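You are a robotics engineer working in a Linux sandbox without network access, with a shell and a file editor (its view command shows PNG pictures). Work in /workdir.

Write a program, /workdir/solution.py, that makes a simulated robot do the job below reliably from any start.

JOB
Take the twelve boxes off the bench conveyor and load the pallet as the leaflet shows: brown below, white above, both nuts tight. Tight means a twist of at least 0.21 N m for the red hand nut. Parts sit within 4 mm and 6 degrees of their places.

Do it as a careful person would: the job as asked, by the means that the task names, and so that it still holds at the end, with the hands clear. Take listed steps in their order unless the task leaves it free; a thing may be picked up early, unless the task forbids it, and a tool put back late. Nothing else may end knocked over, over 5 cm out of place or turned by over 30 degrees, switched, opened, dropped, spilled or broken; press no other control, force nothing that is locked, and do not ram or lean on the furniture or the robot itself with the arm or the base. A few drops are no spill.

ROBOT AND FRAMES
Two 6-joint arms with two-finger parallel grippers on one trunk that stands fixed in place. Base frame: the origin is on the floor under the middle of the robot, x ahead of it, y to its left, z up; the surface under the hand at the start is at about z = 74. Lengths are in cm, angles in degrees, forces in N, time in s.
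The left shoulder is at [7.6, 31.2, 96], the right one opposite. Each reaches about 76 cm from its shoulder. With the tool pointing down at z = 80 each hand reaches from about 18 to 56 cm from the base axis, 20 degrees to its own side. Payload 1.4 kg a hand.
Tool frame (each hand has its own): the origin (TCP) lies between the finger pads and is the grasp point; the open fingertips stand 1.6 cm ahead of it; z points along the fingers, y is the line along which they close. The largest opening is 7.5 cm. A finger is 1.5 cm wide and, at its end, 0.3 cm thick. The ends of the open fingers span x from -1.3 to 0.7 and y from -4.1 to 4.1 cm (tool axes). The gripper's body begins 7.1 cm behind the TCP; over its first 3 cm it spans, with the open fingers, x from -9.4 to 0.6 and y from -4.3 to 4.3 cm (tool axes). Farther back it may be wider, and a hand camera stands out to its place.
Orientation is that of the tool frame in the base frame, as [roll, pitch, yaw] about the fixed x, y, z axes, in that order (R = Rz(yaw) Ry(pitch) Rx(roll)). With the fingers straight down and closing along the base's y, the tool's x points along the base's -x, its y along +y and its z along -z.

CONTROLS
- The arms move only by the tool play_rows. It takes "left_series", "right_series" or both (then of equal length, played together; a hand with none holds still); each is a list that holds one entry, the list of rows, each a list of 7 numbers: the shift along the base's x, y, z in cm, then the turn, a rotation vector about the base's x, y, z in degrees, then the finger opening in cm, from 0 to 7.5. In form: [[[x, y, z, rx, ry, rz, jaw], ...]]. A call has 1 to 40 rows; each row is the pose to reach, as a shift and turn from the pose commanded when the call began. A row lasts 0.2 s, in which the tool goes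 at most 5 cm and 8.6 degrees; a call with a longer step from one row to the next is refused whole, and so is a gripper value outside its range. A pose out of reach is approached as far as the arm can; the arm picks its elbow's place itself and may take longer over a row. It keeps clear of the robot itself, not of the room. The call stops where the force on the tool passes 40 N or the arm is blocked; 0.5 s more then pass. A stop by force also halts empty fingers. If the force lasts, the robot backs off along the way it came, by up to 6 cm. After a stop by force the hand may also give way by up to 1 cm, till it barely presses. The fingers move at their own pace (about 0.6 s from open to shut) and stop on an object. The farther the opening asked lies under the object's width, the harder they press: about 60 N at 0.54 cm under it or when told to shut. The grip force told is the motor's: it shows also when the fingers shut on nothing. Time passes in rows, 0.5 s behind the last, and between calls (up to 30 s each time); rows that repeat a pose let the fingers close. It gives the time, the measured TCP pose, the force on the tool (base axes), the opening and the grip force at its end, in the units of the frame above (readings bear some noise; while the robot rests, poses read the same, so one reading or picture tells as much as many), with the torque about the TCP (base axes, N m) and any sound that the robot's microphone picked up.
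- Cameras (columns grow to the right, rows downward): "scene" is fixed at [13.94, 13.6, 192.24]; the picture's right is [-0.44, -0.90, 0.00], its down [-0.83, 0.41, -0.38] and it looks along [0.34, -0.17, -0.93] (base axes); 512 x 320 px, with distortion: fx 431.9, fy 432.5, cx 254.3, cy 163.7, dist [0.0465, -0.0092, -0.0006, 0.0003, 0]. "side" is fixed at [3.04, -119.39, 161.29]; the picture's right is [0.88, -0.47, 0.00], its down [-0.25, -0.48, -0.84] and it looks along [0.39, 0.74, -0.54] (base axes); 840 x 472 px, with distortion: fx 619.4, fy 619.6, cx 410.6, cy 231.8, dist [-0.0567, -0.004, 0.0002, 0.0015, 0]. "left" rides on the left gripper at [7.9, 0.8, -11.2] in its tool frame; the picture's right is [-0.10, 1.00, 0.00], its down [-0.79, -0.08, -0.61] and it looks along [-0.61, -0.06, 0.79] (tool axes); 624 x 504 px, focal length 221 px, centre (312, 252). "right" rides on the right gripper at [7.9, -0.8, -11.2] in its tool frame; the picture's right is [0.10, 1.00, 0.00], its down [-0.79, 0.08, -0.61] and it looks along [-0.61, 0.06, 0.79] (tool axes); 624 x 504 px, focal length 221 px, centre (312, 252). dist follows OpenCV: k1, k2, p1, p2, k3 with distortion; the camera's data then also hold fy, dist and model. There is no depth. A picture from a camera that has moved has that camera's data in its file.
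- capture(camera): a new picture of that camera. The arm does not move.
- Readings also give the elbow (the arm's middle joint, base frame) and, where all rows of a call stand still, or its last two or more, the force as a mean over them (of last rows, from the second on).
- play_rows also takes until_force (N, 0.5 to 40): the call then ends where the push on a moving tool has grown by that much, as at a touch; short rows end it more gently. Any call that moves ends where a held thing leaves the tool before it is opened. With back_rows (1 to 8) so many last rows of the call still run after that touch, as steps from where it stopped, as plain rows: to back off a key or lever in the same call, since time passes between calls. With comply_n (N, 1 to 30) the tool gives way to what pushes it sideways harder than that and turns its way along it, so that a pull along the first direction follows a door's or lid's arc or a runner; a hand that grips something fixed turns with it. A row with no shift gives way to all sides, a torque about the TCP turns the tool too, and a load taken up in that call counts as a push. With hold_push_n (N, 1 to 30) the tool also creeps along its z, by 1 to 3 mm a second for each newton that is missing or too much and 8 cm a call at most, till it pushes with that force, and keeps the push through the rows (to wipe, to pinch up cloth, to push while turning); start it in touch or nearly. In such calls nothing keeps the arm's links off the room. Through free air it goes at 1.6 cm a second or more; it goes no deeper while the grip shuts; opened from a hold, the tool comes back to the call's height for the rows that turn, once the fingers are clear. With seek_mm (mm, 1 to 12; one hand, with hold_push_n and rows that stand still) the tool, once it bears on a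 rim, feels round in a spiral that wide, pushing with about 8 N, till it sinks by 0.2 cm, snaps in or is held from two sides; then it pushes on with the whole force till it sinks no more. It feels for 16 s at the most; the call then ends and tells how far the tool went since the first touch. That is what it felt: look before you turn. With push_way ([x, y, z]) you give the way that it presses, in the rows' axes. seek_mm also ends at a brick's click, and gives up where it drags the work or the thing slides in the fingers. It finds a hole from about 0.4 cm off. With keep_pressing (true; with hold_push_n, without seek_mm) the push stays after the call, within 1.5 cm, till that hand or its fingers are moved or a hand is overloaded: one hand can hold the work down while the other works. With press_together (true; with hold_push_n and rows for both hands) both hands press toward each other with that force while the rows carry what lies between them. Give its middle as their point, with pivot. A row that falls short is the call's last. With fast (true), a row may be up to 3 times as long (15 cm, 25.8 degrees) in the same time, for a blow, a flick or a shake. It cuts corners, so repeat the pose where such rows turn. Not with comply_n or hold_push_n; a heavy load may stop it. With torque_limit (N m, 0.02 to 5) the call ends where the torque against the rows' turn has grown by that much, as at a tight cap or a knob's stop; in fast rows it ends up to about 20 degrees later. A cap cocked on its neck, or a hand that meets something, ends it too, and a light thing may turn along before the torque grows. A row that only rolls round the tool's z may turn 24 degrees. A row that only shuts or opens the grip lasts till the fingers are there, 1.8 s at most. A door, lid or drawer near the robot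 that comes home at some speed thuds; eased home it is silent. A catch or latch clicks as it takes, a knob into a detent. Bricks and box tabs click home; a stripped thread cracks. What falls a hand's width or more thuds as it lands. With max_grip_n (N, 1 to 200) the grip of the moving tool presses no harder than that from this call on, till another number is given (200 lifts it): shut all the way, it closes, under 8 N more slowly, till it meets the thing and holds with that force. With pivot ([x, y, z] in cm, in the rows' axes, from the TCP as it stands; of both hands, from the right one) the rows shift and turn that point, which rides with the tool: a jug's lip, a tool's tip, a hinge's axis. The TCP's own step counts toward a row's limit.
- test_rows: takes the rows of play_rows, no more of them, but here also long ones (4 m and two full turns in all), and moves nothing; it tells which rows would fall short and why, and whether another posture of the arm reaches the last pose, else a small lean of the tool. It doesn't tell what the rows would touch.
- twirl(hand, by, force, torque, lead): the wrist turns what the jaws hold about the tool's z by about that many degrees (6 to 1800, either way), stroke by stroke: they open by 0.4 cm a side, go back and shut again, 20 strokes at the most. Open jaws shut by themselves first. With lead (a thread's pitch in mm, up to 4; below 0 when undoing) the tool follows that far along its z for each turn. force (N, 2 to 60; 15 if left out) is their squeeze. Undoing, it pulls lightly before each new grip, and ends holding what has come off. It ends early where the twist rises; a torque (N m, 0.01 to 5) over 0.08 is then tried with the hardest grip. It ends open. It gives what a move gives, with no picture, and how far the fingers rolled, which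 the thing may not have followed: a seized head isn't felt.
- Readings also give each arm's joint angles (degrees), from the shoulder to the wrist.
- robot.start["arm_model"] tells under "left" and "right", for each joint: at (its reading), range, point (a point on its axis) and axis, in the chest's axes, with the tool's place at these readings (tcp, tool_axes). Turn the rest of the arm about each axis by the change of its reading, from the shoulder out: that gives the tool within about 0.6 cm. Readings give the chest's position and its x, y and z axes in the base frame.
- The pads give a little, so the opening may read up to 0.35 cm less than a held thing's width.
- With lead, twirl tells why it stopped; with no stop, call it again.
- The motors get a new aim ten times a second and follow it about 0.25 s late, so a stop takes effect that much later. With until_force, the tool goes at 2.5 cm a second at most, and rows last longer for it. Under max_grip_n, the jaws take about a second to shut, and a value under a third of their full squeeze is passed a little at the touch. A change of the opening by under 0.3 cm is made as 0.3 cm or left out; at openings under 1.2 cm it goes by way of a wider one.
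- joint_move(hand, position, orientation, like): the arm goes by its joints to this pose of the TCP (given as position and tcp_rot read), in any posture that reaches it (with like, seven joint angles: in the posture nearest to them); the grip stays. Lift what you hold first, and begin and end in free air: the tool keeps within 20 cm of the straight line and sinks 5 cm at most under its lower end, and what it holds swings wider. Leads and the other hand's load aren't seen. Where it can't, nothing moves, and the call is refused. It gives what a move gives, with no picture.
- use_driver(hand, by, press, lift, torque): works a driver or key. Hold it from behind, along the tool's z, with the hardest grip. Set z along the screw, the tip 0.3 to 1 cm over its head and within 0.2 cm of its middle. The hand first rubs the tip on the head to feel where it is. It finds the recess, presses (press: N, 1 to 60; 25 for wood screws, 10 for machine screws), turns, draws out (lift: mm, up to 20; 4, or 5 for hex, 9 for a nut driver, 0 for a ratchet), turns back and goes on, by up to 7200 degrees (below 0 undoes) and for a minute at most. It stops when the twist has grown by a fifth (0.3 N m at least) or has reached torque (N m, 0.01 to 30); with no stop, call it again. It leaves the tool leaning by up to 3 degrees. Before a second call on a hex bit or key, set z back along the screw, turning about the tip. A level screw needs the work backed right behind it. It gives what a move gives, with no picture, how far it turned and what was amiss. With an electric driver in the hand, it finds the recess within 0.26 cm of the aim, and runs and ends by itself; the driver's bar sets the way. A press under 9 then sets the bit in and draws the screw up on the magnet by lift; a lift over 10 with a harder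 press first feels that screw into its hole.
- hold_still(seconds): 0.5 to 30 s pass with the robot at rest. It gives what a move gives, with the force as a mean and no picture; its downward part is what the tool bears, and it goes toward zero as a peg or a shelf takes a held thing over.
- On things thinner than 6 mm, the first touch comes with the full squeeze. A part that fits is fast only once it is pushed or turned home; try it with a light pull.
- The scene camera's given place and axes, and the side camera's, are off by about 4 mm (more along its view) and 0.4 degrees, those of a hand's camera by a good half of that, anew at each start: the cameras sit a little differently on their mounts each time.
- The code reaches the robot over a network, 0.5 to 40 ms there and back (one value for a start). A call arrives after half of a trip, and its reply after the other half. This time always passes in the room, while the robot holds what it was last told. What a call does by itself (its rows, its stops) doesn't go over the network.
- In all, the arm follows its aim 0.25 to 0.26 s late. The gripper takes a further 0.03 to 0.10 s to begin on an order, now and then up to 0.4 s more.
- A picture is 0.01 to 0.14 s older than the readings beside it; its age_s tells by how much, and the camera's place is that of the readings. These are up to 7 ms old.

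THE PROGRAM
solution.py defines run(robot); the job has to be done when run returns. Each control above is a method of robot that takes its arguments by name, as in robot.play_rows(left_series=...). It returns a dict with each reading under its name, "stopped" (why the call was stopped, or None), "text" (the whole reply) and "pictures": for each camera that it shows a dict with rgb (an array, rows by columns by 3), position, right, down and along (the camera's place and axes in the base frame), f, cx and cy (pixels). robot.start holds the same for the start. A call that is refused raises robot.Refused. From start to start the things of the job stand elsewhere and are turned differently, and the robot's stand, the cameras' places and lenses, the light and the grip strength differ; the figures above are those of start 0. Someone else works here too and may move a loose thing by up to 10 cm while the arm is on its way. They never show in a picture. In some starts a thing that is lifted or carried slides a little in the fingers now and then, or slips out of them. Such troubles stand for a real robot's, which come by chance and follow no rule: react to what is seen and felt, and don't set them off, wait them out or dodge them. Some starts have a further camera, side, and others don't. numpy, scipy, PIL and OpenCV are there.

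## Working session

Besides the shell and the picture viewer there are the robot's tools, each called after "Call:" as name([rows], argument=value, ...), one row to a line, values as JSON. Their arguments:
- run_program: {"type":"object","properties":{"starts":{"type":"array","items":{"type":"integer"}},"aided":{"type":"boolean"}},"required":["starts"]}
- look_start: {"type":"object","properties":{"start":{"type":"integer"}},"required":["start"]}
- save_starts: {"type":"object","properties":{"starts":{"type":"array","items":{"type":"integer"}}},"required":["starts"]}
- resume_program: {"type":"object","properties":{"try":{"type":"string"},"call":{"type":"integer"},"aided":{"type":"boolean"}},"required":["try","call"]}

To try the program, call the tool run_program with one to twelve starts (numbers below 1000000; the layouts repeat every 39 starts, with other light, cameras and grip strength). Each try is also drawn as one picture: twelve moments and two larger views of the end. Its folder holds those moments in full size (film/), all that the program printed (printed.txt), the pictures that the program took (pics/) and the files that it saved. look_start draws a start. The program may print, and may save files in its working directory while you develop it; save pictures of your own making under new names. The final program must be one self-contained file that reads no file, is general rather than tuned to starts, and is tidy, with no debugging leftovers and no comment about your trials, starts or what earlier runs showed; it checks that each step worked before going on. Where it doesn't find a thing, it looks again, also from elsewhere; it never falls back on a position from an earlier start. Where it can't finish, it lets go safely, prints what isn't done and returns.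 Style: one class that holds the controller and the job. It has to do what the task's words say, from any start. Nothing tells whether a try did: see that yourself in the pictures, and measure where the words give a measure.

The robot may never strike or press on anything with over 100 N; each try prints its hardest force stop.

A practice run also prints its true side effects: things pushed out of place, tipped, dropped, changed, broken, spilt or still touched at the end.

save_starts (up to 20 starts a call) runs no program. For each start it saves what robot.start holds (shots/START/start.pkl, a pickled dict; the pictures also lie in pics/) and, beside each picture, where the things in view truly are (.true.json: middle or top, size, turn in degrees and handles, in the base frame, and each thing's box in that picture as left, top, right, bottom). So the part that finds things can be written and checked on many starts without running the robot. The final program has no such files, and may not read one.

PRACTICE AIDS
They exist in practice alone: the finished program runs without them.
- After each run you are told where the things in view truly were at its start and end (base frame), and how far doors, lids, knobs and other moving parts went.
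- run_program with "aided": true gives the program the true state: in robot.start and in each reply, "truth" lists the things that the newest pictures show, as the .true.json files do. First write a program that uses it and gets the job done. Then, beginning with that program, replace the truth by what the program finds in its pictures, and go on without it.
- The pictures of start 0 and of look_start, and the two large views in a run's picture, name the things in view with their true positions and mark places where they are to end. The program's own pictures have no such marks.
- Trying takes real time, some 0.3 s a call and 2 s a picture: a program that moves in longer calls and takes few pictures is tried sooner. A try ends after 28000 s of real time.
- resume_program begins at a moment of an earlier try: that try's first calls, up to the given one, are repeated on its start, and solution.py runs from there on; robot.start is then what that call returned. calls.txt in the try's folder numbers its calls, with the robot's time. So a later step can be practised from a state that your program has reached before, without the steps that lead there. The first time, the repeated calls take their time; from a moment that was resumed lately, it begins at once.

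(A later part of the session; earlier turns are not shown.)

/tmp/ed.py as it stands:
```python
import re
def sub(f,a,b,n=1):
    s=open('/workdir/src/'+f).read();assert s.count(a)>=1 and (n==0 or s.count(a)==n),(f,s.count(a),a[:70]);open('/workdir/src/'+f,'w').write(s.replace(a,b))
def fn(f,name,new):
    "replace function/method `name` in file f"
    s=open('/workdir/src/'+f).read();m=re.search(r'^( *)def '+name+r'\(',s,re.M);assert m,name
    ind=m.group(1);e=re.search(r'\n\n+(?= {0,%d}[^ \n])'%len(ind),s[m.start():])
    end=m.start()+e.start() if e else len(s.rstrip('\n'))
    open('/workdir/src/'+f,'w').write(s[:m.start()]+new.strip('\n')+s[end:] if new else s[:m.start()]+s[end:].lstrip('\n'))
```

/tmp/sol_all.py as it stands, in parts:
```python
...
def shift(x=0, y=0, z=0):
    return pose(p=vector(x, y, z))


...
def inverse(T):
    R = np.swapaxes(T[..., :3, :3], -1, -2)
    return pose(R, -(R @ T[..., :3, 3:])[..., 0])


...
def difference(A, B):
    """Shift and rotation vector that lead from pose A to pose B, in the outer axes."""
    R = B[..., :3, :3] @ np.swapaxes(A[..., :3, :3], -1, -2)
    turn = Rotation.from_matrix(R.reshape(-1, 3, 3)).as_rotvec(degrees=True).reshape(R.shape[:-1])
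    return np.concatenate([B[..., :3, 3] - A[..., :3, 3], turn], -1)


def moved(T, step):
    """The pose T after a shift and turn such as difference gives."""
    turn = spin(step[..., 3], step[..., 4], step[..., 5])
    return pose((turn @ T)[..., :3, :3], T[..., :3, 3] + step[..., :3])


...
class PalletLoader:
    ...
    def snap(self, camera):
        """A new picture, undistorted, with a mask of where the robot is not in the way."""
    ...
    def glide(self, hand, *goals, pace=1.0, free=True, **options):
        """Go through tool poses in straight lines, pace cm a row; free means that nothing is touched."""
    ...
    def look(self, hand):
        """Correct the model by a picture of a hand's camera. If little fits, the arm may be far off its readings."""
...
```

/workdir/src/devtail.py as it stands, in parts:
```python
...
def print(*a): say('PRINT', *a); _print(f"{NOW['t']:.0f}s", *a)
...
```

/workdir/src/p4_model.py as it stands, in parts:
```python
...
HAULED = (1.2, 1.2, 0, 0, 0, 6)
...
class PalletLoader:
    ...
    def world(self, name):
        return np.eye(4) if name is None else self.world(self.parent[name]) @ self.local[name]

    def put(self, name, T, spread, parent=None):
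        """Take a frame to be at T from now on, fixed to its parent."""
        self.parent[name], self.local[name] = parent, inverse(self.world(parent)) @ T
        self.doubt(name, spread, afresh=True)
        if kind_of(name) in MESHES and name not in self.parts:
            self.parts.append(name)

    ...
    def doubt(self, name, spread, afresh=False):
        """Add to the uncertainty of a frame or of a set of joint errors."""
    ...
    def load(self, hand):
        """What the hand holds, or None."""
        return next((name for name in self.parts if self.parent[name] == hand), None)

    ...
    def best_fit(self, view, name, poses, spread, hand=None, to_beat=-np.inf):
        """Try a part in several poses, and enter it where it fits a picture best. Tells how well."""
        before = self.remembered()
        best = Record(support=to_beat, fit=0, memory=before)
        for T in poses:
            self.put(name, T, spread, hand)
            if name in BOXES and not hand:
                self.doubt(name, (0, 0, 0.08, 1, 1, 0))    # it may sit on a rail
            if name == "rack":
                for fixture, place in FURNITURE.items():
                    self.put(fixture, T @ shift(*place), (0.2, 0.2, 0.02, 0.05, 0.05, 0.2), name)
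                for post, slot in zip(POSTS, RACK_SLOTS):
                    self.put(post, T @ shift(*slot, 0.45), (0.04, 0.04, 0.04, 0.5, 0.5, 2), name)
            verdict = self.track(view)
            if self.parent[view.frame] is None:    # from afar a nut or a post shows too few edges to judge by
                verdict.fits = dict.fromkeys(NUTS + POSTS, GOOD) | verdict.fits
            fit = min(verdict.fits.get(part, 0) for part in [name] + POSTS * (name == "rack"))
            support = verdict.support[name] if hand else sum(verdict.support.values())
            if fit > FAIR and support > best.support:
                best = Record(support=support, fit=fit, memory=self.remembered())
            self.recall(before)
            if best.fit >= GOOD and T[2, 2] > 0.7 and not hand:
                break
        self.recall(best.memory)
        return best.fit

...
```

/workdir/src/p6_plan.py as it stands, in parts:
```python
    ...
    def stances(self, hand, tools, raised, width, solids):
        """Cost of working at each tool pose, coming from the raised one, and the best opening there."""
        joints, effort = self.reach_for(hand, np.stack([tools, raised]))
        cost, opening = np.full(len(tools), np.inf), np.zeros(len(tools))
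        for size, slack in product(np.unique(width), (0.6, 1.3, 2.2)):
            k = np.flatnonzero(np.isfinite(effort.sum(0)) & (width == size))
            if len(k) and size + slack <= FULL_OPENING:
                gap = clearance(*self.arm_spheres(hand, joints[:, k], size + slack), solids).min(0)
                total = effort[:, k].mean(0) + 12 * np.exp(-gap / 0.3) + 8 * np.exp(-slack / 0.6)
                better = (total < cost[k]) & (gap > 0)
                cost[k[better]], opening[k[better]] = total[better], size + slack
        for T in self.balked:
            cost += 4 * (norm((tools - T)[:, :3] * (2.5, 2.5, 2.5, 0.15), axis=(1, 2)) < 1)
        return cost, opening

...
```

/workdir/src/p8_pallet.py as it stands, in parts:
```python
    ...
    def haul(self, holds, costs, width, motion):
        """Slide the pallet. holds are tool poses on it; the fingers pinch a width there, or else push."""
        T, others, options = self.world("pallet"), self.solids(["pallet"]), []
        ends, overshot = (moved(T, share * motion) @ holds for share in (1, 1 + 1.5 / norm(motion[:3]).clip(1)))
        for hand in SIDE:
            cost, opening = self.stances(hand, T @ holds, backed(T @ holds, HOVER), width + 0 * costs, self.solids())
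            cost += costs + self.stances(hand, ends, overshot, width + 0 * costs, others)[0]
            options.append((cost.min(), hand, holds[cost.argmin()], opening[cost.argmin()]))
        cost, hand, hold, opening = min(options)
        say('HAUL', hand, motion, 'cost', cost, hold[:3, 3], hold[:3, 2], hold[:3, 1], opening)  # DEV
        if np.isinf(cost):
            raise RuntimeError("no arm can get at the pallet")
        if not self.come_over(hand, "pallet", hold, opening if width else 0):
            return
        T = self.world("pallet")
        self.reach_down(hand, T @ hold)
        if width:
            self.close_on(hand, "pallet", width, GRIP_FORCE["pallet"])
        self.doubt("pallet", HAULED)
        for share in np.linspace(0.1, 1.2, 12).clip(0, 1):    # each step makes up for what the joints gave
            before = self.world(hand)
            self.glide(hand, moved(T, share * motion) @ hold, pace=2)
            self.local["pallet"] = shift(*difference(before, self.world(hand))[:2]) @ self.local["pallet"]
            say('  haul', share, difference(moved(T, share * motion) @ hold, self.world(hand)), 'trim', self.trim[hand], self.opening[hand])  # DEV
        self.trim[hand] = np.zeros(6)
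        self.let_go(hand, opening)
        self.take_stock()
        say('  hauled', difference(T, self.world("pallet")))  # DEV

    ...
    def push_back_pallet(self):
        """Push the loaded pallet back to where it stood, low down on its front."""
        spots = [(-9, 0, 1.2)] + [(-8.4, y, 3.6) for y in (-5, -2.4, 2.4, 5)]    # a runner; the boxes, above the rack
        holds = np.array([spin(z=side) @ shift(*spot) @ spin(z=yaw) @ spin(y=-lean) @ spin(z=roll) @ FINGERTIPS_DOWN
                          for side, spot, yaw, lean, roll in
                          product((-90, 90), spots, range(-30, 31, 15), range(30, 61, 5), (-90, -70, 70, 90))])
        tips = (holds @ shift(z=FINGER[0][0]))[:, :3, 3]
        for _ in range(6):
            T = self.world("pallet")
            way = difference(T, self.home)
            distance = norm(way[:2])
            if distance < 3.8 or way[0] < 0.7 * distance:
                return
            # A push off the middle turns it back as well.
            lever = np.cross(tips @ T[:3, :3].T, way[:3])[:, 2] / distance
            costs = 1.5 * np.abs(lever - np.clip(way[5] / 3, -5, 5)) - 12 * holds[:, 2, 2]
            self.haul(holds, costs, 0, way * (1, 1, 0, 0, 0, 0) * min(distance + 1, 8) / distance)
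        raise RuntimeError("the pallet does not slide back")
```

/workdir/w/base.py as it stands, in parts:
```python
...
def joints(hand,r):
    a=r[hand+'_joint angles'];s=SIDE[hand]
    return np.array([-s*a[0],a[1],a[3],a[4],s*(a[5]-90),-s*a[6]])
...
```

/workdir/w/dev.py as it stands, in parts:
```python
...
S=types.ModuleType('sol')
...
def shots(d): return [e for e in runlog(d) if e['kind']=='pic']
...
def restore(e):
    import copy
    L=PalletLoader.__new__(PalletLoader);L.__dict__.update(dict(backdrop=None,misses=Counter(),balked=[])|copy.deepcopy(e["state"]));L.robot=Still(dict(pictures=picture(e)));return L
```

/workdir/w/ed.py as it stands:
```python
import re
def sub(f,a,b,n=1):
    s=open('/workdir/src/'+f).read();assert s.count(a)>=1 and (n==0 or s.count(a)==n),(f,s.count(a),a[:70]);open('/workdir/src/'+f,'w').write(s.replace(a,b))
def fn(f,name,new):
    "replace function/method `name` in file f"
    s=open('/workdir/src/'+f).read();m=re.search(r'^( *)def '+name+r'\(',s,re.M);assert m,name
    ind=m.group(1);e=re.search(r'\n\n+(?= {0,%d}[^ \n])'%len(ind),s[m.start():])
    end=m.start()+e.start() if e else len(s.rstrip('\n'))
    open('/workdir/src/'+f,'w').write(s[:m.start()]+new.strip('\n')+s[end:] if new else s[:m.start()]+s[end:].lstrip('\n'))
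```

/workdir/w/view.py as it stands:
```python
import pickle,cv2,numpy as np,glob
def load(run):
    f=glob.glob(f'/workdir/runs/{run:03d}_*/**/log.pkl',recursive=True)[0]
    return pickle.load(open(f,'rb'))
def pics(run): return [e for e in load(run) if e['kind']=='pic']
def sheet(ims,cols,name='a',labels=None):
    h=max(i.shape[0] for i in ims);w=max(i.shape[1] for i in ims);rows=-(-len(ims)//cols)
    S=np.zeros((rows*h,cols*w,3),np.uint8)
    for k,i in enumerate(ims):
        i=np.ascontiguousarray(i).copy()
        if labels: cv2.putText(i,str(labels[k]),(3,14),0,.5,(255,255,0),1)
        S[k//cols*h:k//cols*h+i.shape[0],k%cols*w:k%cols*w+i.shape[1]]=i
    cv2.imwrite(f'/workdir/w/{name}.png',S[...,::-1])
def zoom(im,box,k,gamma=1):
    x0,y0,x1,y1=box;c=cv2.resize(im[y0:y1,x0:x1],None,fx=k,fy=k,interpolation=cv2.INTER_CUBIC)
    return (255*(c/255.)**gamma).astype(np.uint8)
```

```bash
cd /workdir/w; python - <<'E'
from ed import *
sub('p6_plan.py',"better = (total < cost[k]) & (gap > 0)","better = (total < cost[k]) & (gap > (-0.7 if self.load(hand) else -0.3))")
sub('p4_model.py','''            self.put(name, T, spread, hand)
''','''            in_place = name in self.parts and norm(difference(self.world(name), T)[:3]) < 1
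            self.put(name, T, spread, self.parent[name] if in_place else hand)
''')
sub('p8_pallet.py','''        self.doubt("pallet", HAULED)
        for share in np.linspace(0.1, 1.2, 12).clip(0, 1):    # each step makes up for what the joints gave
            before = self.world(hand)
            self.glide(hand, moved(T, share * motion) @ hold, pace=2)
''','''        self.doubt("pallet", HAULED)
        relief = 0
        for share in np.linspace(0.1, 1.2, 12).clip(0, 1):    # each step makes up for what the joints gave
            before = self.world(hand)
            reply = self.glide(hand, shift(z=relief) @ moved(T, share * motion) @ hold, pace=2)
            if not width:    # a pushing arm sags, and would press the pallet onto the bench
                relief = np.clip(0.15 * reply[hand + "_wrist_force"][2], 0, 0.9)
''')
sub('p8_pallet.py',"'trim', self.trim[hand], self.opening[hand])","reply[hand + '_wrist_force'], self.opening[hand])")
sub('p8_pallet.py',"(-8.4, y, 3.6)","(-8.4, y, 4.2)")
E
for s in 1 7 17 19 24; do echo "== $s"; ./lg 024_start$s 1500 | grep -B4 -A7 -E "Trouble: (white|some|the left cam|post|.*left the tool)" | grep -v -E "ROBOT|closed" | cut -c1-170; done
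```

```text
== 1
== 7
282 #154 REALIGN .3 .15 False
282 #154 REALIGN .6 .53 True
282 #154 look {'b5': [242, .55]} bad ['w2']
286 #155 at grip [.53 -.17 1.55 -.23 -3.18 -.08]
287 #156 PRINT Trouble: something is in the way of the left fingers
298 #162 MOVE left b5 [69.41 22.59] -> None [45.61 10.16] cost 34.19 grip [. . 4.5] [. . -1.] pitch 26.0 open 7.48
306 #164 REALIGN 0 .2 True
306 #164 REALIGN .3 .17 False
306 #164 REALIGN .6 .64 True
306 #164 look {'b5': [240, .63]} bad []
310 #165 at grip [.05 -.03 -.07 -.02 -.22 -.1]
== 17
355 #189 look {'b2': [163, .57]} bad []
356 #190 at grip [.1 .07 .24 .02 -.26 -.07]
360 #192 PRINT Trouble: the right arm was stopped: stopped in row 5 (right hand): the held thing left the tool; the commanded pose is now the measured one
378 #204 round b2 1 [.83 .8 .79] .69 [-. .01 1. 39.22 16.09 78.91]
378 #204 search scene camera b2 .69 [-. .01 1. 39.22 16.09 78.91]
383 #206 look {'b2': [171, .51]} bad []
383 #206 MOVE right b2 [39.2 16.08] -> pallet [-6.17 5.61] cost 10.4 grip [-.51 . 4.31] [.64 . -.77] pitch .0 open 5.8
396 #210 look {'b2': [172, .59]} bad []
398 #211 at grip [.31 .31 .38 .37 -.38 -.23]
--
482 #269 place .95 [. . . . . .] 5.79
487 #271 REALIGN 0 .26 True
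487 #271 REALIGN .3 .27 False
487 #271 REALIGN .6 .27 False
487 #271 PRINT Trouble: the left camera does not see what it should
511 #284 MOVE left w1 [37.97 29.35] -> plate [6.17 -5.61] cost 7.17 grip [-1.71 . 4.31] [.64 . -.77] pitch .0 open 5.8
517 #286 look {'w1': [148, .55]} bad []
519 #287 at grip [.07 .04 -.01 -.08 .22 -.03]
521 #290 lifted 3.59 in hand [-.01 .02 .01 -.11 -.13 .02] trim [-.01 -.48 .13 .01 -.2 -.02]
521 #290 place 3.29 [. . . . . 180.] 5.79
526 #292 look {'w1': [147, .7], 'pallet': [140, .45]} bad ['post 4', 'post 2']
--
990 #549 hover [-.03 -.06 2.58 .08 -.02 -.3] slid [. -. -. .03 .02 .]
993 #550 settled [.06 -.03 2.18 -.01 .13 -.16]
994 #551 down [.15 .03 1.98 .4 .09 -.51]
998 #552 wiggled [.22 .17 2.02 .72 -.95 -.73]
999 #553 PRINT Trouble: post 3 does not go in
1020 #566 MOVE right post 3 [46.45 -24.43] -> pallet [-12.94 6.61] cost 3.56 grip [. -.33 10.33] [. .41 -.91] pitch .0 open 3.8
1024 #568 look {'post 3': [31, .35]} bad ['plate', 'post 3']
1024 #568 round post 3 2 [.81 .49 .42] .41 [. .01 1. 46.18 -24.74 74.24]
1024 #568 round post 3 2 [.82 .49 .42] .42 [. .01 1. 46.19 -24.74 74.23]
1024 #568 round post 3 2 [.91 .91 .91] .41 [-.02 . 1. 46.4 -24.72 73.89]
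1024 #568 REFIT post 3 .41 [-.06 -.29 -.77 .17 1.11 -3.71]
1024 #568 MOVE right post 3 [46.4 -24.72] -> pallet [-12.94 6.61] cost 3.45 grip [. -.33 10.33] [. .41 -.91] pitch .0 open 3.8
== 19
226 #135 sits True [.13 .28 -.09 .67 -.33 -.13]
226 #135 MOVE left b2 [54.12 17.36] -> None [43.32 5.1] cost 22.83 grip [.22 . 4.47] [-.28 . -.96] pitch .0 open 4.2
243 #139 look {'b2': [186, .59]} bad []
245 #140 at grip [1.85 -.11 1.96 -.23 -5.29 .02]
246 #141 PRINT Trouble: something is in the way of the left fingers
258 #148 round b2 3 [.74 .74 .73] .76 [-. -. 1. 53.29 17.49 78.48]
258 #148 search scene camera b2 .76 [-. -. 1. 53.29 17.49 78.48]
264 #150 look {'b2': [108, .61]} bad []
264 #150 MOVE left w6 [48.84 17.37] -> None [37.1 29.41] cost 19.17 grip [-1.31 . 5.29] [.14 . -.99] pitch .0 open 4.2
271 #152 look {'w6': [158, .74]} bad ['w5']
273 #153 at grip [.06 -.12 .2 .1 -.16 -.22]
== 24
359 #221 lifted 3.56 in hand [.17 .01 -.19 -.1 2.24 -.17] trim [-.12 -.22 -.85 -.09 .22 -.06]
359 #221 place 1.73 [. . . . . 180.] 4.86
362 #222 PRINT Trouble: the right arm was stopped: stopped in row 5 (right hand): the held thing left the tool; the commanded pose is now the measured one
374 #230 round w2 4 [.69 .69 .68] .53 [-.02 .01 1. 40.46 15.29 78.35]
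374 #230 round w2 8 [.68 .68 .68] .56 [-.02 .01 1. 40.49 15.31 78.35]
374 #230 round w2 5 [.71 .7 .7] .57 [-.07 -.01 1. 40.72 15.36 78.37]
374 #230 search scene camera w2 .57 [-.07 -.01 1. 40.72 15.36 78.37]
382 #232 look {'w2': [159, .34]} bad ['w2']
382 #232 round w2 5 [.75 .75 .72] .41 [-.02 -.01 1. 40.68 18.59 78.35]
382 #232 round w2 6 [.73 .69 .69] .41 [-.03 -.01 1. 40.68 18.61 78.42]
--
477 #273 look {'w4': [164, .63]} bad ['plate', 'pallet']
479 #274 at grip [.07 .02 .11 .11 -.08 -.]
483 #277 PRINT Trouble: the left arm was stopped: stopped in row 5 (left hand): the held thing left the tool; the commanded pose is now the measured one
494 #285 round w4 2 [.76 .76 .66] .6 [-. .01 1. 51.49 17.25 78.38]
494 #285 search scene camera w4 .6 [-. .01 1. 51.49 17.25 78.38]
499 #287 look {'w4': [153, .6]} bad []
499 #287 MOVE left w4 [51.56 17.31] -> plate [6.17 5.61] cost 8.52 grip [.59 . 4.24] [-.74 . -.67] pitch .0 open 5.8
504 #289 look {'w4': [192, .63]} bad []
506 #290 at grip [.06 .04 .04 .2 -.31 -.1]
```

```bash
cd /workdir/w; cat rp.py rq.py; ./lg 024_start1 1500 | grep -B9 -A7 -E "Trouble" | cut -c1-150;  ./lg 024_start17 1500 | grep -B38 -A30 -E "Trouble: post" | grep -v -E "closed|round" | cut -c1-150
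```

```text
# replay pictures of a run with the present tracker: rp.py RUN n1 n2 ... (call numbers; or a-b range)
from dev import *
S.say=lambda *a:0
d=sys.argv[1];want=[]
for a in sys.argv[2:]:
    if '-' in a: x,y=map(int,a.split('-'));want+=range(x,y+1)
    else: want.append(int(a))
ims=[];lab=[]
for e in shots(d):
    if e['n'] in want:
        L=restore(e);v=L.snap(e['cam']);r=L.track(v);print(e['n'],e['cam'],fits(v));ims.append(overlay(v,1));lab.append(f"#{e['n']} {e['cam']}")
sheet(ims,3 if len(ims)>4 else 2,labels=lab)
# rq.py RUN:n ... replay pictures of several runs
from dev import *
S.say=lambda *a:0
ims=[];lab=[]
for a in sys.argv[1:]:
    d,n=a.split(':');e=[e for e in shots(d) if e['n']==int(n)][0]
    L=restore(e);v=L.snap(e['cam']);r=L.track(v);print(a,e['cam'],fits(v)[:230]);ims.append(overlay(v,1));lab.append(a)
sheet(ims,3 if len(ims)>4 else 2,labels=lab)
392 #216 closed 3.57 23.2
394 #218 lifted 3.57 in hand [-.17 .01 -.06 -.03 -.39 .09] trim [-. -.28 -.14 -.27 -.11 .01]
394 #218 place 3.25 [. . . . . .] 4.87
399 #220 look {'w6': [107, .3], 'pallet': [625, .37]} bad ['plate', 'w6', 'b4']
399 #220 hover [-.4 .2 1.73 1.05 .24 .07] slid [-.01 -. .03 -.01 -.02 .01]
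404 #221 settled [.11 .05 1.05 -. -.09 .07]
406 #222 down [.23 -.46 .88 -1.26 -.77 -.07]
409 #223 wiggled [.42 -.37 1. -1.58 -.68 .05]
410 #225 look {'w6': [104, .21], 'pallet': [650, .39]} bad ['plate', 'w6']
410 #225 PRINT Trouble: w6 is not where it was
437 #238 MOVE right w6 [41.88 -.77] -> plate [6.17 5.61] cost 3.53 grip [-.33 . 4.43] [.41 . -.91] pitch .0 open 5.8
444 #240 look {'w6': [179, .47]} bad []
444 #240 round w6 4 [.74 .58 .56] .65 [.01 .01 1. 42.92 -.79 78.95]
444 #240 REFIT w6 .65 [.29 .06 .02 .65 -2.97 -.25]
444 #240 MOVE right w6 [42.92 -.79] -> plate [6.17 5.61] cost 2.72 grip [-.11 . 4.49] [.14 . -.99] pitch .0 open 5.8
448 #242 look {'w6': [182, .62]} bad []
450 #243 at grip [.03 .05 .02 .03 .05 -.05]
932 #516 REFIT post 3 .39 [-.56 .27 .07 -.16 1.09 .36]
938 #517 at grip [-.15 -.1 .03 -.31 .1 -.09]
941 #520 lifted 1.52 in hand [-.34 .04 .03 -.21 .21 .2] trim [-.1 -.08 -.09 -.26 .17 -.1]
941 #520 place .8 [. . . . . .] 3.72
947 #522 look {'post 3': [54, .52], 'pallet': [447, .47]} bad ['plate']
947 #522 hover [.18 -.35 3.42 -1.1 -.58 -.13] slid [.04 . -.22 .2 1.27 -.01]
950 #524 settled [.11 .01 2.19 -.29 -.22 .17]
952 #525 down [.12 .06 2.09 .93 -.06 -.62]
955 #526 wiggled [.15 .12 2.1 .7 -.54 -.75]
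956 #528 look {'post 3': [54, .44], 'pallet': [457, .44]} bad ['plate']
956 #528 hover [.03 -.03 2.75 .67 -.03 -.15] slid [-. -. .05 .03 -.23 -.]
959 #529 settled [.03 .02 2.15 -.01 .1 -.19]
960 #530 down [.07 .05 2.07 .89 .09 -.59]
964 #531 wiggled [.15 .13 2.1 1.06 -.27 -.58]
965 #533 look {'post 3': [54, .42], 'pallet': [447, .41]} bad ['plate', 'post 4']
965 #533 hover [-.24 .04 2.32 .04 .4 .13] slid [-. -.01 .03 .04 .15 -.]
967 #534 settled [.07 .05 2.24 .11 -.04 .09]
968 #535 down [.2 .1 2.04 .37 -.65 -.35]
972 #536 wiggled [.25 .15 2.06 .87 -.7 -.72]
973 #538 look {'post 3': [54, .42], 'pallet': [453, .42]} bad ['plate', 'post 4']
973 #538 hover [-.12 .05 2.3 -.16 -.09 -.11] slid [. -. .01 .02 .06 .]
976 #540 settled [-.06 .07 2.11 -.08 -.15 .33]
978 #541 down [-.01 .04 2.01 .34 -.1 -.28]
981 #542 wiggled [.07 .16 2.04 .93 -.33 -.66]
982 #544 look {'post 3': [54, .43], 'pallet': [440, .41]} bad ['plate']
982 #544 hover [-.21 -. 2.39 .08 .27 -.23] slid [. -.01 .01 .07 .03 -.]
985 #545 settled [.09 .08 2.19 .12 -.18 .24]
986 #546 down [.2 .12 2.01 .84 -.17 -.65]
990 #547 wiggled [.26 .09 2.01 .69 -.75 -.9]
990 #549 look {'post 3': [54, .45], 'pallet': [451, .42]} bad ['plate']
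990 #549 hover [-.03 -.06 2.58 .08 -.02 -.3] slid [. -. -. .03 .02 .]
993 #550 settled [.06 -.03 2.18 -.01 .13 -.16]
994 #551 down [.15 .03 1.98 .4 .09 -.51]
998 #552 wiggled [.22 .17 2.02 .72 -.95 -.73]
999 #553 PRINT Trouble: post 3 does not go in
1020 #566 MOVE right post 3 [46.45 -24.43] -> pallet [-12.94 6.61] cost 3.56 grip [. -.33 10.33] [. .41 -.91] pitch .0 open 3.8
1024 #568 look {'post 3': [31, .35]} bad ['plate', 'post 3']
1024 #568 REFIT post 3 .41 [-.06 -.29 -.77 .17 1.11 -3.71]
1024 #568 MOVE right post 3 [46.4 -24.72] -> pallet [-12.94 6.61] cost 3.45 grip [. -.33 10.33] [. .41 -.91] pitch .0 open 3.8
1028 #570 look {'post 3': [28, .42]} bad ['plate', 'w1']
1028 #570 REFIT post 3 .42 [-.08 -. .33 -.29 .17 -.16]
1033 #571 at grip [. -.01 .24 .05 .06 -.11]
1036 #574 lifted 1.52 in hand [. . . . . -.] trim [-.08 -.03 -.09 .02 -.01 -.13]
1036 #574 place 1.58 [. . . -. -. -90.] 3.72
1039 #576 look {'post 3': [10, .53], 'pallet': [123, .49]} bad ['plate', 'post 4', 'w1', 'w6']
1039 #576 hover [-.2 -.13 2.77 .11 .46 .01] slid [.07 -.01 .08 -.08 .37 -.02]
1042 #577 settled [.07 -.02 2.26 .1 -.36 .14]
1043 #578 down [.05 .04 .71 -.03 -.16 .11]
1044 #579 home [.14 .08 -.01 .2 -.27 .08]
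1047 #583 look {'post 3': [23, .61]} bad ['plate', 'w4']
1047 #583 sits True [-.03 .02 -.03 -.18 .41 1.1]
1052 #585 look {'post 1': [16, .68], 'post 2': [61, .69], 'post 3': [67, .68], 'post 4': [20, -1]} bad ['plate']
1052 #585 DONE set the corner posts
1052 #585 MOVE right lid [55.12 -45.33] -> pallet [. .] cost 5.7 grip [-.33 . 2.43] [.41 . -.91] pitch .0 open 3.5
1057 #587 look {'lid': [258, .72]} bad []
1059 #588 at grip [.02 -.11 .07 -.07 -.08 .09]
1062 #592 lifted 1.36 in hand [.04 . -.07 -.07 .2 -.04] trim [.03 -.92 -.3 -.02 -.28 .02]
```

```bash
cd /workdir/w; python rq.py 024_start1:220 024_start1:225 024_start17:271 024_start17:516 024_start17:522 024_start17:568 024_start19:139 024_start24:232 024_start7:154 | cut -c1-260
```

```text
024_start1:220 left pallet:625/.34/.37 plate:605/.19/.56 rack:370/.64/.84 white1:223/.44/.98 white5:191/.46/.99 post1:144/.64/.91 white6:107/.30/.99 post2:100/.64/.80 nut2:85/.58/.91 post3:76/.68/.77 brown4:69/.30/.88 post4:61/.72/.76 brown3:51/.52/.
024_start1:225 left pallet:650/.34/.40 plate:570/.25/.67 rack:377/.65/.85 white1:222/.42/.98 white5:181/.52/.99 post1:142/.65/.92 white6:104/.21/.99 post2:102/.66/.79 nut2:88/.57/.91 post3:79/.70/.76 brown4:72/.40/.88 post4:62/.72/.74 brown3:54/.55/.
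024_start17:271 left plate:1004/.48/.90 pallet:252/.07/.13 brown5:120/.07/.71 brown4:96/.18/.58 white3:78/.68/.99 brown1:71/.12/.76 post3:60/.27/.50 post4:43/.26/.52 post2:32/.74/.42 lid:18/.62/.98
024_start17:516 right rack:539/.68/.89 pallet:439/.44/.83 plate:279/.45/.63 lid:209/.72/.95 white5:75/.43/.91 post3:73/.22/.76 white4:66/.58/.89 nut2:62/.67/.95 post2:60/.68/.94 brown2:54/.72/.82 white1:40/.25/.98 white6:35/.36/.99 brown4:30/.73/.91 wh
024_start17:522 right pallet:447/.48/.83 plate:262/.27/.50 rack:206/.66/.91 white3:121/.58/.93 white2:115/.62/.92 post4:108/.52/.86 post3:54/.52/.90 brown6:52/.57/.90 brown3:45/.35/.50 white1:41/.55/1.00 nut2:39/.55/.92 white5:24/.58/.71 brown2:14/.47/
024_start17:568 right plate:516/.14/.18 pallet:311/.59/.91 white2:276/.61/.99 white3:254/.55/.98 rack:187/.66/.92 white5:173/.70/.98 post4:68/.59/.70 white1:62/.44/.76 post3:31/.35/.98 lid:23/.61/.98 brown3:9/.17/.84 brown6:8/.53/.94
024_start19:139 left white4:289/.63/.98 brown5:288/.52/1.00 white1:259/.63/.98 white6:204/.58/.86 brown2:186/.59/.99 white2:111/.63/.93 white5:84/.55/.98 brown6:48/.64/.98 white3:45/.73/.94 pallet:28/.68/.98 brown1:6/.28/.99 conveyor:660/.77/.81
024_start24:232 left pallet:182/.40/.64 white6:162/.62/.99 white2:159/.34/.99 rack:103/.53/.71 white4:88/.61/.99 plate:80/.61/.98 white1:59/.62/.98 post1:56/.75/.93 post2:44/.74/.91 nut2:44/.73/.88 post3:42/.62/.91 post4:42/.63/.92 brown4:30/.57/.72 n
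024_start7:154 left brown5:236/.04/.75 white5:104/.18/1.00 white2:69/.14/.85 pallet:15/.12/.25 conveyor:644/.28/.70
```

View /workdir/w/a.png

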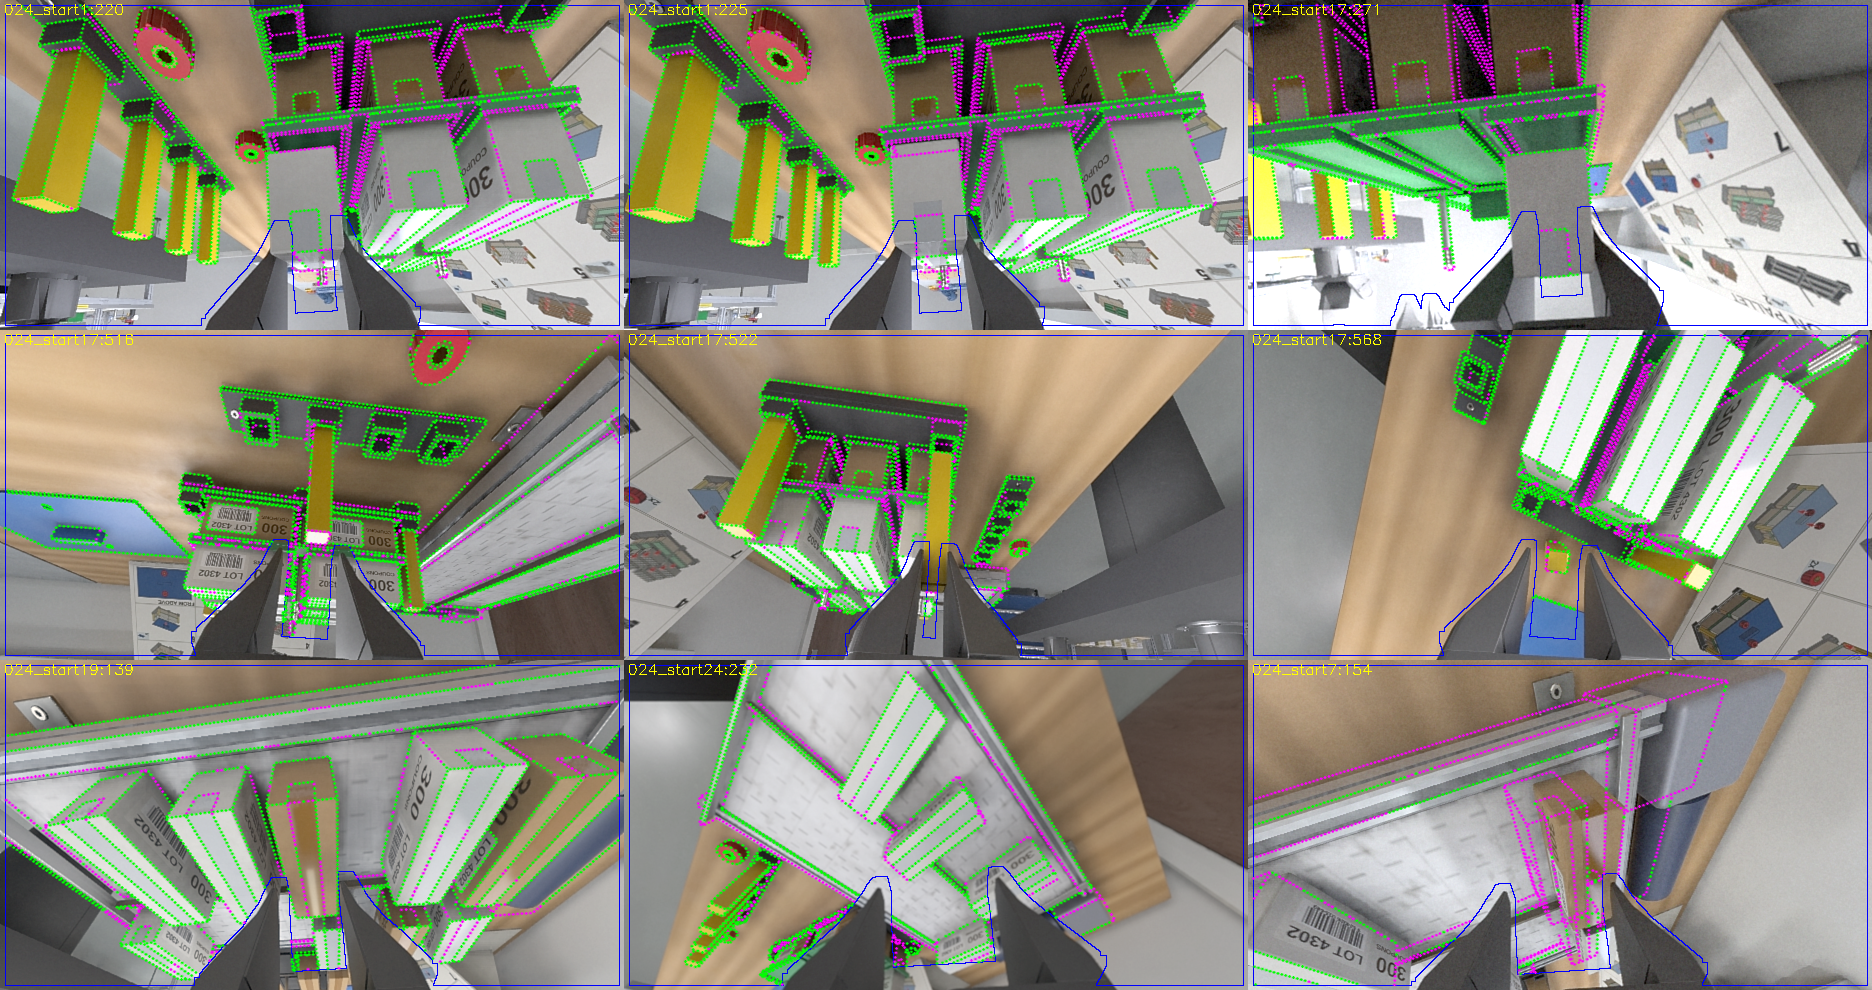

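```bash
cd /workdir/w; cat > t44.py <<'E'
from dev import *
S.say=lambda *a:0
d=sys.argv[1];a,b=map(int,sys.argv[2:4]);hand=sys.argv[4]
for e in shots(d):
    if a<=e['n']<=b and e['cam']==hand:
        L=restore(e);L.snap(hand);T0=inverse(L.world('rack'))@L.world(hand);H0=L.world(hand)
        try: v=L.look(hand)
        except RuntimeError as x: print(x);continue
        print(e['n'],L.joints[hand].round(),'%.2f'%v.verdict.overall,'d',difference(T0,inverse(L.world('rack'))@L.world(hand)).round(1),'off',L.error[hand,'offset'].round(1),'sag',L.error[hand,'sag'][1:5].round(1),'base',L.local[hand+' base'][:3,3].round(1))
E
python t44.py 024_start7 0 200 left | sed 's/  */ /g'; python t44.py 024_start17 0 300 left | sed 's/  */ /g'
```

```text
8 [-34. 31. 83. 37. -3. 6.] 0.61 d [ 1.2 1. -1.2 5.5 2.3 -2.1] off [0.1 0.1 0.2 4.1 1.9 3.5] sag [-0.1 -0.2 0.1 -0. ] base [ 1.6 -0.6 -0. ]
10 [-25. 34. 66. 65. -6. 21.] 0.63 d [ 0. -0.3 0.1 0.2 -0.1 -0.2] off [-0.2 -0.3 0.6 4.2 1.6 3.1] sag [ 0.1 -0.8 0.6 0. ] base [ 2.8 0.1 -0.5]
92 [ -2. 56. 47. 72. -2. -94.] 0.61 d [ 0.1 -0.6 -0.2 -0.2 0.3 0.2] off [-0.2 -0.3 0.6 4.5 1.5 2.8] sag [ 0.1 -0.8 0.5 0. ] base [ 3. -0.5 -0.6]
97 [ -2. 55. 48. 72. -2. -94.] 0.60 d [ 0. -0.2 -0.1 -0. -0. -0.3] off [-0.2 -0.3 0.7 4.4 1.5 3. ] sag [ 0.2 -0.8 0.4 0. ] base [ 3. -0.6 -0.6]
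99 [-31. 41. 77. 58. -2. 56.] 0.59 d [ 0.3 0.3 0.3 0.1 -0.4 -0.1] off [-0. -0.6 0.9 4.1 2.1 3.3] sag [-0. -1.1 -0. -0. ] base [ 3.4 -1.5 -0.2]
104 [-31. 41. 73. 62. -2. 55.] 0.58 d [ 0.1 0.1 -0. -0. -0. 0.1] off [-0. -0.7 0.8 4.3 2.2 3.3] sag [ 0. -1.1 -0.1 -0. ] base [ 3.4 -1.5 -0.3]
125 [-15. 55. 48. 52. -23. 75.] 0.54 d [-0. 0.2 -0.3 -0.2 0.1 -0. ] off [ 0.2 -0.1 0.1 4.6 1.9 3.6] sag [-0. -0.7 -0.9 0.3] base [ 3.1 -1.5 -0.6]
130 [-15. 57. 47. 54. -23. 75.] 0.54 d [-0.1 -0.1 -0.2 -0.1 0.3 -0.1] off [ 0.2 -0. -0. 4.5 1.7 3.4] sag [-0.1 -0.5 -0.9 0.3] base [ 2.9 -1.2 -0.5]
132 [-42. 54. 56. 45. -17. 50.] 0.59 d [ 0. 0.1 -0. 0.4 -0.2 0.1] off [ 0. 0.5 -0.4 4.6 1.8 2.6] sag [-0.1 -0.4 -1.1 0.3] base [ 3.1 -1. -0.4]
138 [-42. 51. 58. 44. -17. 50.] 0.60 d [-0.1 -0. -0.2 0.3 0.1 -0.2] off [ 0. 0.6 -0.4 4.5 1.8 2.6] sag [-0.2 -0.4 -1.1 0.3] base [ 3.1 -0.9 -0.3]
140 [-9. 52. 54. 53. -8. 78.] 0.61 d [ 0.1 -0. 0.2 -0. -0.3 0.1] off [-0.1 0.6 -0.5 4.6 1.7 2.5] sag [-0.4 -0.1 -1.2 0.2] base [ 3.3 -0.6 -0.4]
145 [-9. 53. 54. 54. -8. 79.] 0.61 d [-0. -0.1 -0.1 0.1 0.1 -0.1] off [-0.1 0.5 -0.6 4.7 1.7 2.5] sag [-0.4 -0.1 -1.2 0.2] base [ 3.3 -0.5 -0.5]
147 [ 9. 25. 115. 27. -2. 17.] 0.37 d [-0.2 0.1 0.2 0.3 0. 0.1] off [-0.1 0.5 -0.1 4. 1.7 2.6] sag [-0.5 -0.1 -1.4 0.4] base [ 2.9 -0.4 -0.1]
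152 [ 9. 22. 114. 31. -2. 17.] 0.60 d [-0.1 0. 0. 0.1 0.2 0.4] off [-0.1 0.5 -0. 3.8 1.7 2.6] sag [-0.5 -0.1 -1.4 0.4] base [ 2.8 -0.4 0. ]
154 [ -6. 64. 35. 55. -17. 84.] 0.53 d [-1.2 -0.3 -1.4 0.7 2.1 -0.6] off [-0.2 0.7 0.1 5.8 1.9 3.3] sag [-0.5 -0.1 -1.4 0.4] base [ 2.5 -0.8 -0.8]
164 [ -1. 54. 55. 38. -3. -92.] 0.64 d [ 1.5 0.1 1.7 -0.8 -2.5 0.4] off [-0.2 0.4 -0.2 3.9 1.7 2.5] sag [-0.5 -0.1 -1.3 0.4] base [ 3.1 -0.5 -0.1]
170 [ -1. 54. 59. 39. -2. -92.] 0.62 d [-0. -0.1 -0.2 0.2 0.2 -0.1] off [-0.2 0.4 -0.3 4.3 1.8 2.6] sag [-0.4 -0.1 -1.3 0.4] base [ 3.1 -0.5 -0.3]
172 [-31. 41. 76. 58. -3. 56.] 0.63 d [-0.2 -0. 0.2 -0.1 -0. -0.2] off [-0.7 0.7 -0.3 3.7 1.9 2.2] sag [-0.6 -0.2 -1.1 0.4] base [ 3. -0.2 0.2]
177 [-31. 41. 71. 64. -3. 56.] 0.62 d [ 0. -0. -0. -0.1 0.1 0. ] off [-0.6 0.8 -0.3 3.7 1.8 2.2] sag [-0.5 -0.2 -1.1 0.4] base [ 3. -0.2 0.2]
8 [-33. 35. 70. 67. -9. 49.] 0.59 d [-0.5 1.6 0.2 4.2 1.6 -1.7] off [-0.2 -0.1 -0. 4. 2.5 1.5] sag [ 0.1 -0.1 -0.5 -0. ] base [ 0.8 0.2 -0.1]
10 [-18. 26. 78. 68. -1. -30.] 0.64 d [-0.2 -0. 0. 0. -0.3 -0.5] off [-0.2 -0.1 -0. 3.6 2.3 1.8] sag [-0.1 -0. -0.7 -0.1] base [ 0.9 0.5 -0.2]
21 [-37. 57. 66. 53. -18. -96.] 0.49 d [-0.2 0.4 -0.4 0.3 0.3 -0. ] off [-0. 0. 0.7 2.9 1.8 1.9] sag [-0.2 -0.2 -0.1 -0.2] base [ 1.4 0.9 -0.1]
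25 [-37. 58. 65. 53. -18. -96.] 0.64 d [-0. -0. -0.1 -0. -0. 0.1] off [-0.1 0. 0.6 3. 1.8 1.7] sag [-0.2 -0.1 -0.3 -0.2] base [ 1.3 1. -0.2]
27 [ 37. 31. 122. 35. -14. -47.] 0.43 d [ 0.4 0.1 -0.1 0.8 0.2 -0.3] off [-0.4 -1. 1.2 3.1 2. 1.2] sag [-0.3 0.1 -1.8 -0.3] base [ 1.2 1.4 -0.5]
32 [ 37. 27. 121. 41. -15. -48.] 0.53 d [-0.1 0.2 -0.2 -0.1 0.4 0.3] off [-0.4 -0.7 0.9 3.4 2.1 1.2] sag [-0.2 0.3 -1. -0.3] base [ 1.2 1.3 -0.6]
58 [ 23. 10. 125. 51. -24. -68.] 0.65 d [ 0. 0.1 -0. -0.4 -0.3 0. ] off [-0.3 -0.5 0.9 2.8 2.3 1.2] sag [-0.6 0.1 -1.3 -0.1] base [ 1.5 0.6 -0.3]
62 [ 23. 10. 126. 51. -23. -69.] 0.63 d [-0. 0. 0. -0. -0.1 -0. ] off [-0.3 -0.5 0.9 2.8 2.3 1.2] sag [-0.7 0. -1.2 -0.1] base [ 1.6 0.5 -0.3]
64 [ -23. 73. 31. 64. -25. -115.] 0.44 d [-0.8 -0.1 -0.6 0.4 1.1 -0.7] off [-0.4 -0.7 0.3 3.3 2.4 1.5] sag [-1.1 0. -6.7 -0.1] base [ 1.5 0. -0.4]
72 [ -23. 71. 30. 62. -27. -115.] 0.44 d [-0.5 -0.3 -0.3 0.2 0.4 -0.6] off [-0.3 -0.2 -0.5 4.3 2.2 1.8] sag [-0.9 0.3 -5.7 -0.1] base [ 1.6 0.1 -0.9]
92 [-31. 68. 30. 59. -19. 58.] 0.63 d [ 0.3 0.1 0.1 -0.4 -0.7 0.1] off [-0.3 0.3 -0.7 4.2 2.2 1.9] sag [-0.7 0.3 -5. -0.2] base [ 1.6 0.1 -0.9]
94 [-30. 66. 33. 57. -20. 59.] 0.63 d [ 0. -0.2 0.1 -0.2 -0.3 -0.1] off [-0.4 0.3 -0.7 4.2 2.2 1.9] sag [-0.7 0.4 -4.6 -0.3] base [ 1.6 0.1 -0.9]
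99 [-30. 64. 38. 55. -20. 58.] 0.65 d [ 0.2 0. 0.1 -0.1 -0.4 0.1] off [-0.3 0.3 -0.7 4.3 2.2 1.9] sag [-0.7 0.4 -4.4 -0.2] base [ 1.6 0.2 -0.9]
101 [-30. 69. 31. 58. -21. 59.] 0.66 d [-0.1 0.1 -0. 0.2 0.1 -0.1] off [-0.4 0.4 -0.7 4.3 2.2 2. ] sag [-0.7 0.5 -4.7 -0.3] base [ 1.6 0.2 -0.9]
111 [-30. 66. 31. 59. -21. 59.] 0.60 d [ 0.1 0. 0.1 -0.1 -0.3 -0.1] off [-0.4 0.5 -0.7 4.2 2.2 2. ] sag [-0.6 0.5 -4.6 -0.3] base [ 1.7 0.2 -0.9]
113 [-13. 27. 94. 47. -25. 69.] 0.57 d [ 0. -0. 0. 0. -0.1 0.2] off [-0.4 0.5 -0.7 4.2 2.1 2. ] sag [-0.6 0.4 -5.1 -0.3] base [ 1.7 0.2 -0.9]
117 [-13. 27. 95. 47. -25. 69.] 0.56 d [-0. 0. -0.1 0. 0. 0. ] off [-0.4 0.6 -0.7 4.1 2.1 2. ] sag [-0.6 0.4 -5.2 -0.4] base [ 1.8 0.1 -0.9]
119 [-33. 63. 41. 60. -23. 55.] 0.60 d [ 0.1 -0. 0.1 -0.1 -0.2 -0. ] off [-0.4 0.6 -0.8 4.1 2.1 2. ] sag [-0.5 0.2 -5. -0.4] base [ 1.7 0.1 -1. ]
125 [-33. 62. 41. 60. -23. 55.] 0.59 d [ 0. -0.1 -0. -0.1 -0.2 -0. ] off [-0.4 0.6 -0.8 4.1 2.1 2. ] sag [-0.6 0.2 -4.9 -0.4] base [ 1.7 0.1 -1. ]
127 [-7. 44. 66. 67. -2. 74.] 0.60 d [-0. 0.1 0.1 -0. -0. 0.1] off [-0.4 0.7 -0.8 4.2 2.1 2. ] sag [-0.5 0.3 -4.7 -0.4] base [ 1.8 0.2 -1. ]
131 [-7. 44. 68. 65. -2. 74.] 0.60 d [ 0.1 0.1 -0.1 -0. -0.1 0.1] off [-0.4 0.7 -0.8 4.2 2.1 2. ] sag [-0.5 0.3 -4.8 -0.4] base [ 1.8 0.2 -1. ]
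133 [-29. 26. 101. 49. -3. 59.] 0.66 d [-0.2 0. 0. 0. 0.3 -0.1] off [-0.4 0.5 -0.4 3.9 2.1 1.9] sag [-0.6 0.5 -4.9 -0.5] base [ 1.8 0.3 -0.9]
138 [-28. 24. 97. 55. -3. 59.] 0.65 d [ 0. 0.1 -0. 0.1 -0. 0.1] off [-0.4 0.5 -0.3 3.9 2.1 1.8] sag [-0.6 0.6 -5. -0.5] base [ 1.8 0.3 -0.9]
158 [-10. 55. 48. 65. -26. 85.] 0.54 d [ 0.2 0.1 0.2 0. -0.4 0.2] off [-0.4 0.5 -0.2 3.9 2.1 1.8] sag [-0.6 0.7 -4.8 -0.6] base [ 1.9 0.4 -0.9]
163 [-10. 55. 48. 66. -26. 86.] 0.55 d [ 0. 0.1 -0. -0. 0.1 0.3] off [-0.4 0.6 -0.1 3.8 2.1 1.6] sag [-0.6 0.7 -4.8 -0.7] base [ 1.9 0.4 -0.9]
165 [-37. 44. 75. 41. -20. 52.] 0.58 d [ 0.1 -0.1 0.1 -0.2 -0.1 0. ] off [-0.4 0.4 -0.2 4.1 2.1 1.6] sag [-0.6 0.9 -4.6 -0.7] base [ 1.9 0.4 -0.9]
171 [-37. 41. 78. 39. -19. 51.] 0.56 d [ 0.1 -0. -0. -0.1 -0.2 0.1] off [-0.4 0.4 -0.2 4.1 2. 1.6] sag [-0.6 1. -4.5 -0.7] base [ 1.9 0.4 -0.9]
173 [ 2. 64. 31. 67. 4. -85.] 0.57 d [-0.1 -0.1 0. -0.3 0.1 -0.3] off [-0.4 0.4 -0.2 4.2 2. 1.6] sag [-0.6 1. -4.5 -1.2] base [ 1.9 0.4 -1. ]
178 [ 2. 65. 31. 67. 5. -85.] 0.54 d [-0. 0.1 -0.1 -0.1 0.1 0.1] off [-0.4 0.4 -0.2 4.2 2. 1.6] sag [-0.6 1. -4.5 -1.3] base [ 1.9 0.4 -0.9]
180 [-25. 23. 103. 46. -9. 62.] 0.58 d [-0.1 0. 0. 0.1 0.1 -0.1] off [-0.4 0.3 -0.2 4.2 2. 1.7] sag [-0.7 1. -4.2 -1.2] base [ 1.9 0.4 -0.9]
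185 [-25. 24. 97. 53. -11. 63.] 0.55 d [-0. -0. -0. 0.2 -0. -0. ] off [-0.4 0.3 -0.2 4.2 2. 1.7] sag [-0.7 0.9 -4.2 -1.2] base [ 1.9 0.4 -0.9]
206 [-22. 20. 85. 65. 1. -31.] 0.60 d [ 0.1 0. 0. -0.2 -0. 0.3] off [-0.5 0.5 -0.1 4. 2. 1.7] sag [-0.6 0.9 -4.5 -1.3] base [ 1.9 0.4 -0.8]
248 [ -2. 42. 80. 52. -58. 85.] 0.58 d [ 0.1 -0. 0.2 -0. -0.1 0.1] off [-0.4 0.5 -0.2 4. 2. 1.7] sag [-0.6 0.9 -4.5 -1.4] base [ 1.9 0.4 -0.8]
252 [ -2. 43. 80. 52. -58. 85.] 0.55 d [-0. -0.1 -0. 0.1 0.1 -0.1] off [-0.5 0.5 -0.2 4. 2. 1.7] sag [-0.6 0.9 -4.5 -1.5] base [ 1.9 0.4 -0.8]
254 [-23. 61. 43. 44. -52. 54.] 0.34 d [ 0.1 0. 0.1 -0.2 -0.3 0. ] off [-0.5 0.5 -0.2 4.1 2. 1.7] sag [-0.6 0.9 -4. -1.5] base [ 1.9 0.4 -0.8]
262 [-23. 62. 36. 48. -54. 54.] 0.54 d [-0.1 -0.2 0. -0.2 -0.1 -0.3] off [-0.5 0.5 -0.2 4.1 2. 1.7] sag [-0.6 0.9 -3.9 -1.4] base [ 1.9 0.4 -0.8]
264 [-24. 51. 59. 30. -51. 57.] 0.42 d [ 0.2 -0. 0.2 -0.2 -0.3 0.2] off [-0.5 0.4 -0.1 4.2 2. 1.6] sag [-0.7 1.2 -3.7 -1.4] base [ 1.9 0.5 -0.8]
269 [-24. 51. 63. 29. -50. 57.] 0.32 d [ 0. -0.1 0. -0. -0.2 -0. ] off [-0.5 0.4 -0.1 4.2 2. 1.6] sag [-0.7 1.2 -3.6 -1.5] base [ 1.9 0.5 -0.8]
the left camera does not see what it should
286 [ 26. 29. 110. 53. -39. -66.] 0.57 d [ 0.1 0. 0.1 0.1 -0.1 0.1] off [-0.5 0.4 -0.3 4.2 2. 1.6] sag [-0.7 1. -3.5 -1.5] base [ 1.8 0.5 -0.8]
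290 [ 26. 30. 110. 54. -38. -66.] 0.62 d [ 0. -0.1 -0. 0. -0. -0.1] off [-0.5 0.4 -0.3 4.2 2. 1.6] sag [-0.7 1. -3.6 -1.4] base [ 1.8 0.5 -0.8]
292 [ -18. 66. 41. 57. -40. -113.] 0.49 d [ 0.1 0.2 0.1 0.1 -0.1 0.2] off [-0.5 0.4 -0.2 4.2 2. 1.6] sag [-0.7 1.1 -3.7 -1.5] base [ 1.9 0.4 -0.8]
297 [ -19. 67. 38. 58. -40. -113.] 0.58 d [-0.1 -0.1 0. -0. 0. -0.1] off [-0.5 0.5 -0.2 4.2 2. 1.6] sag [-0.6 1.1 -3.7 -1.5] base [ 1.9 0.4 -0.8]
```

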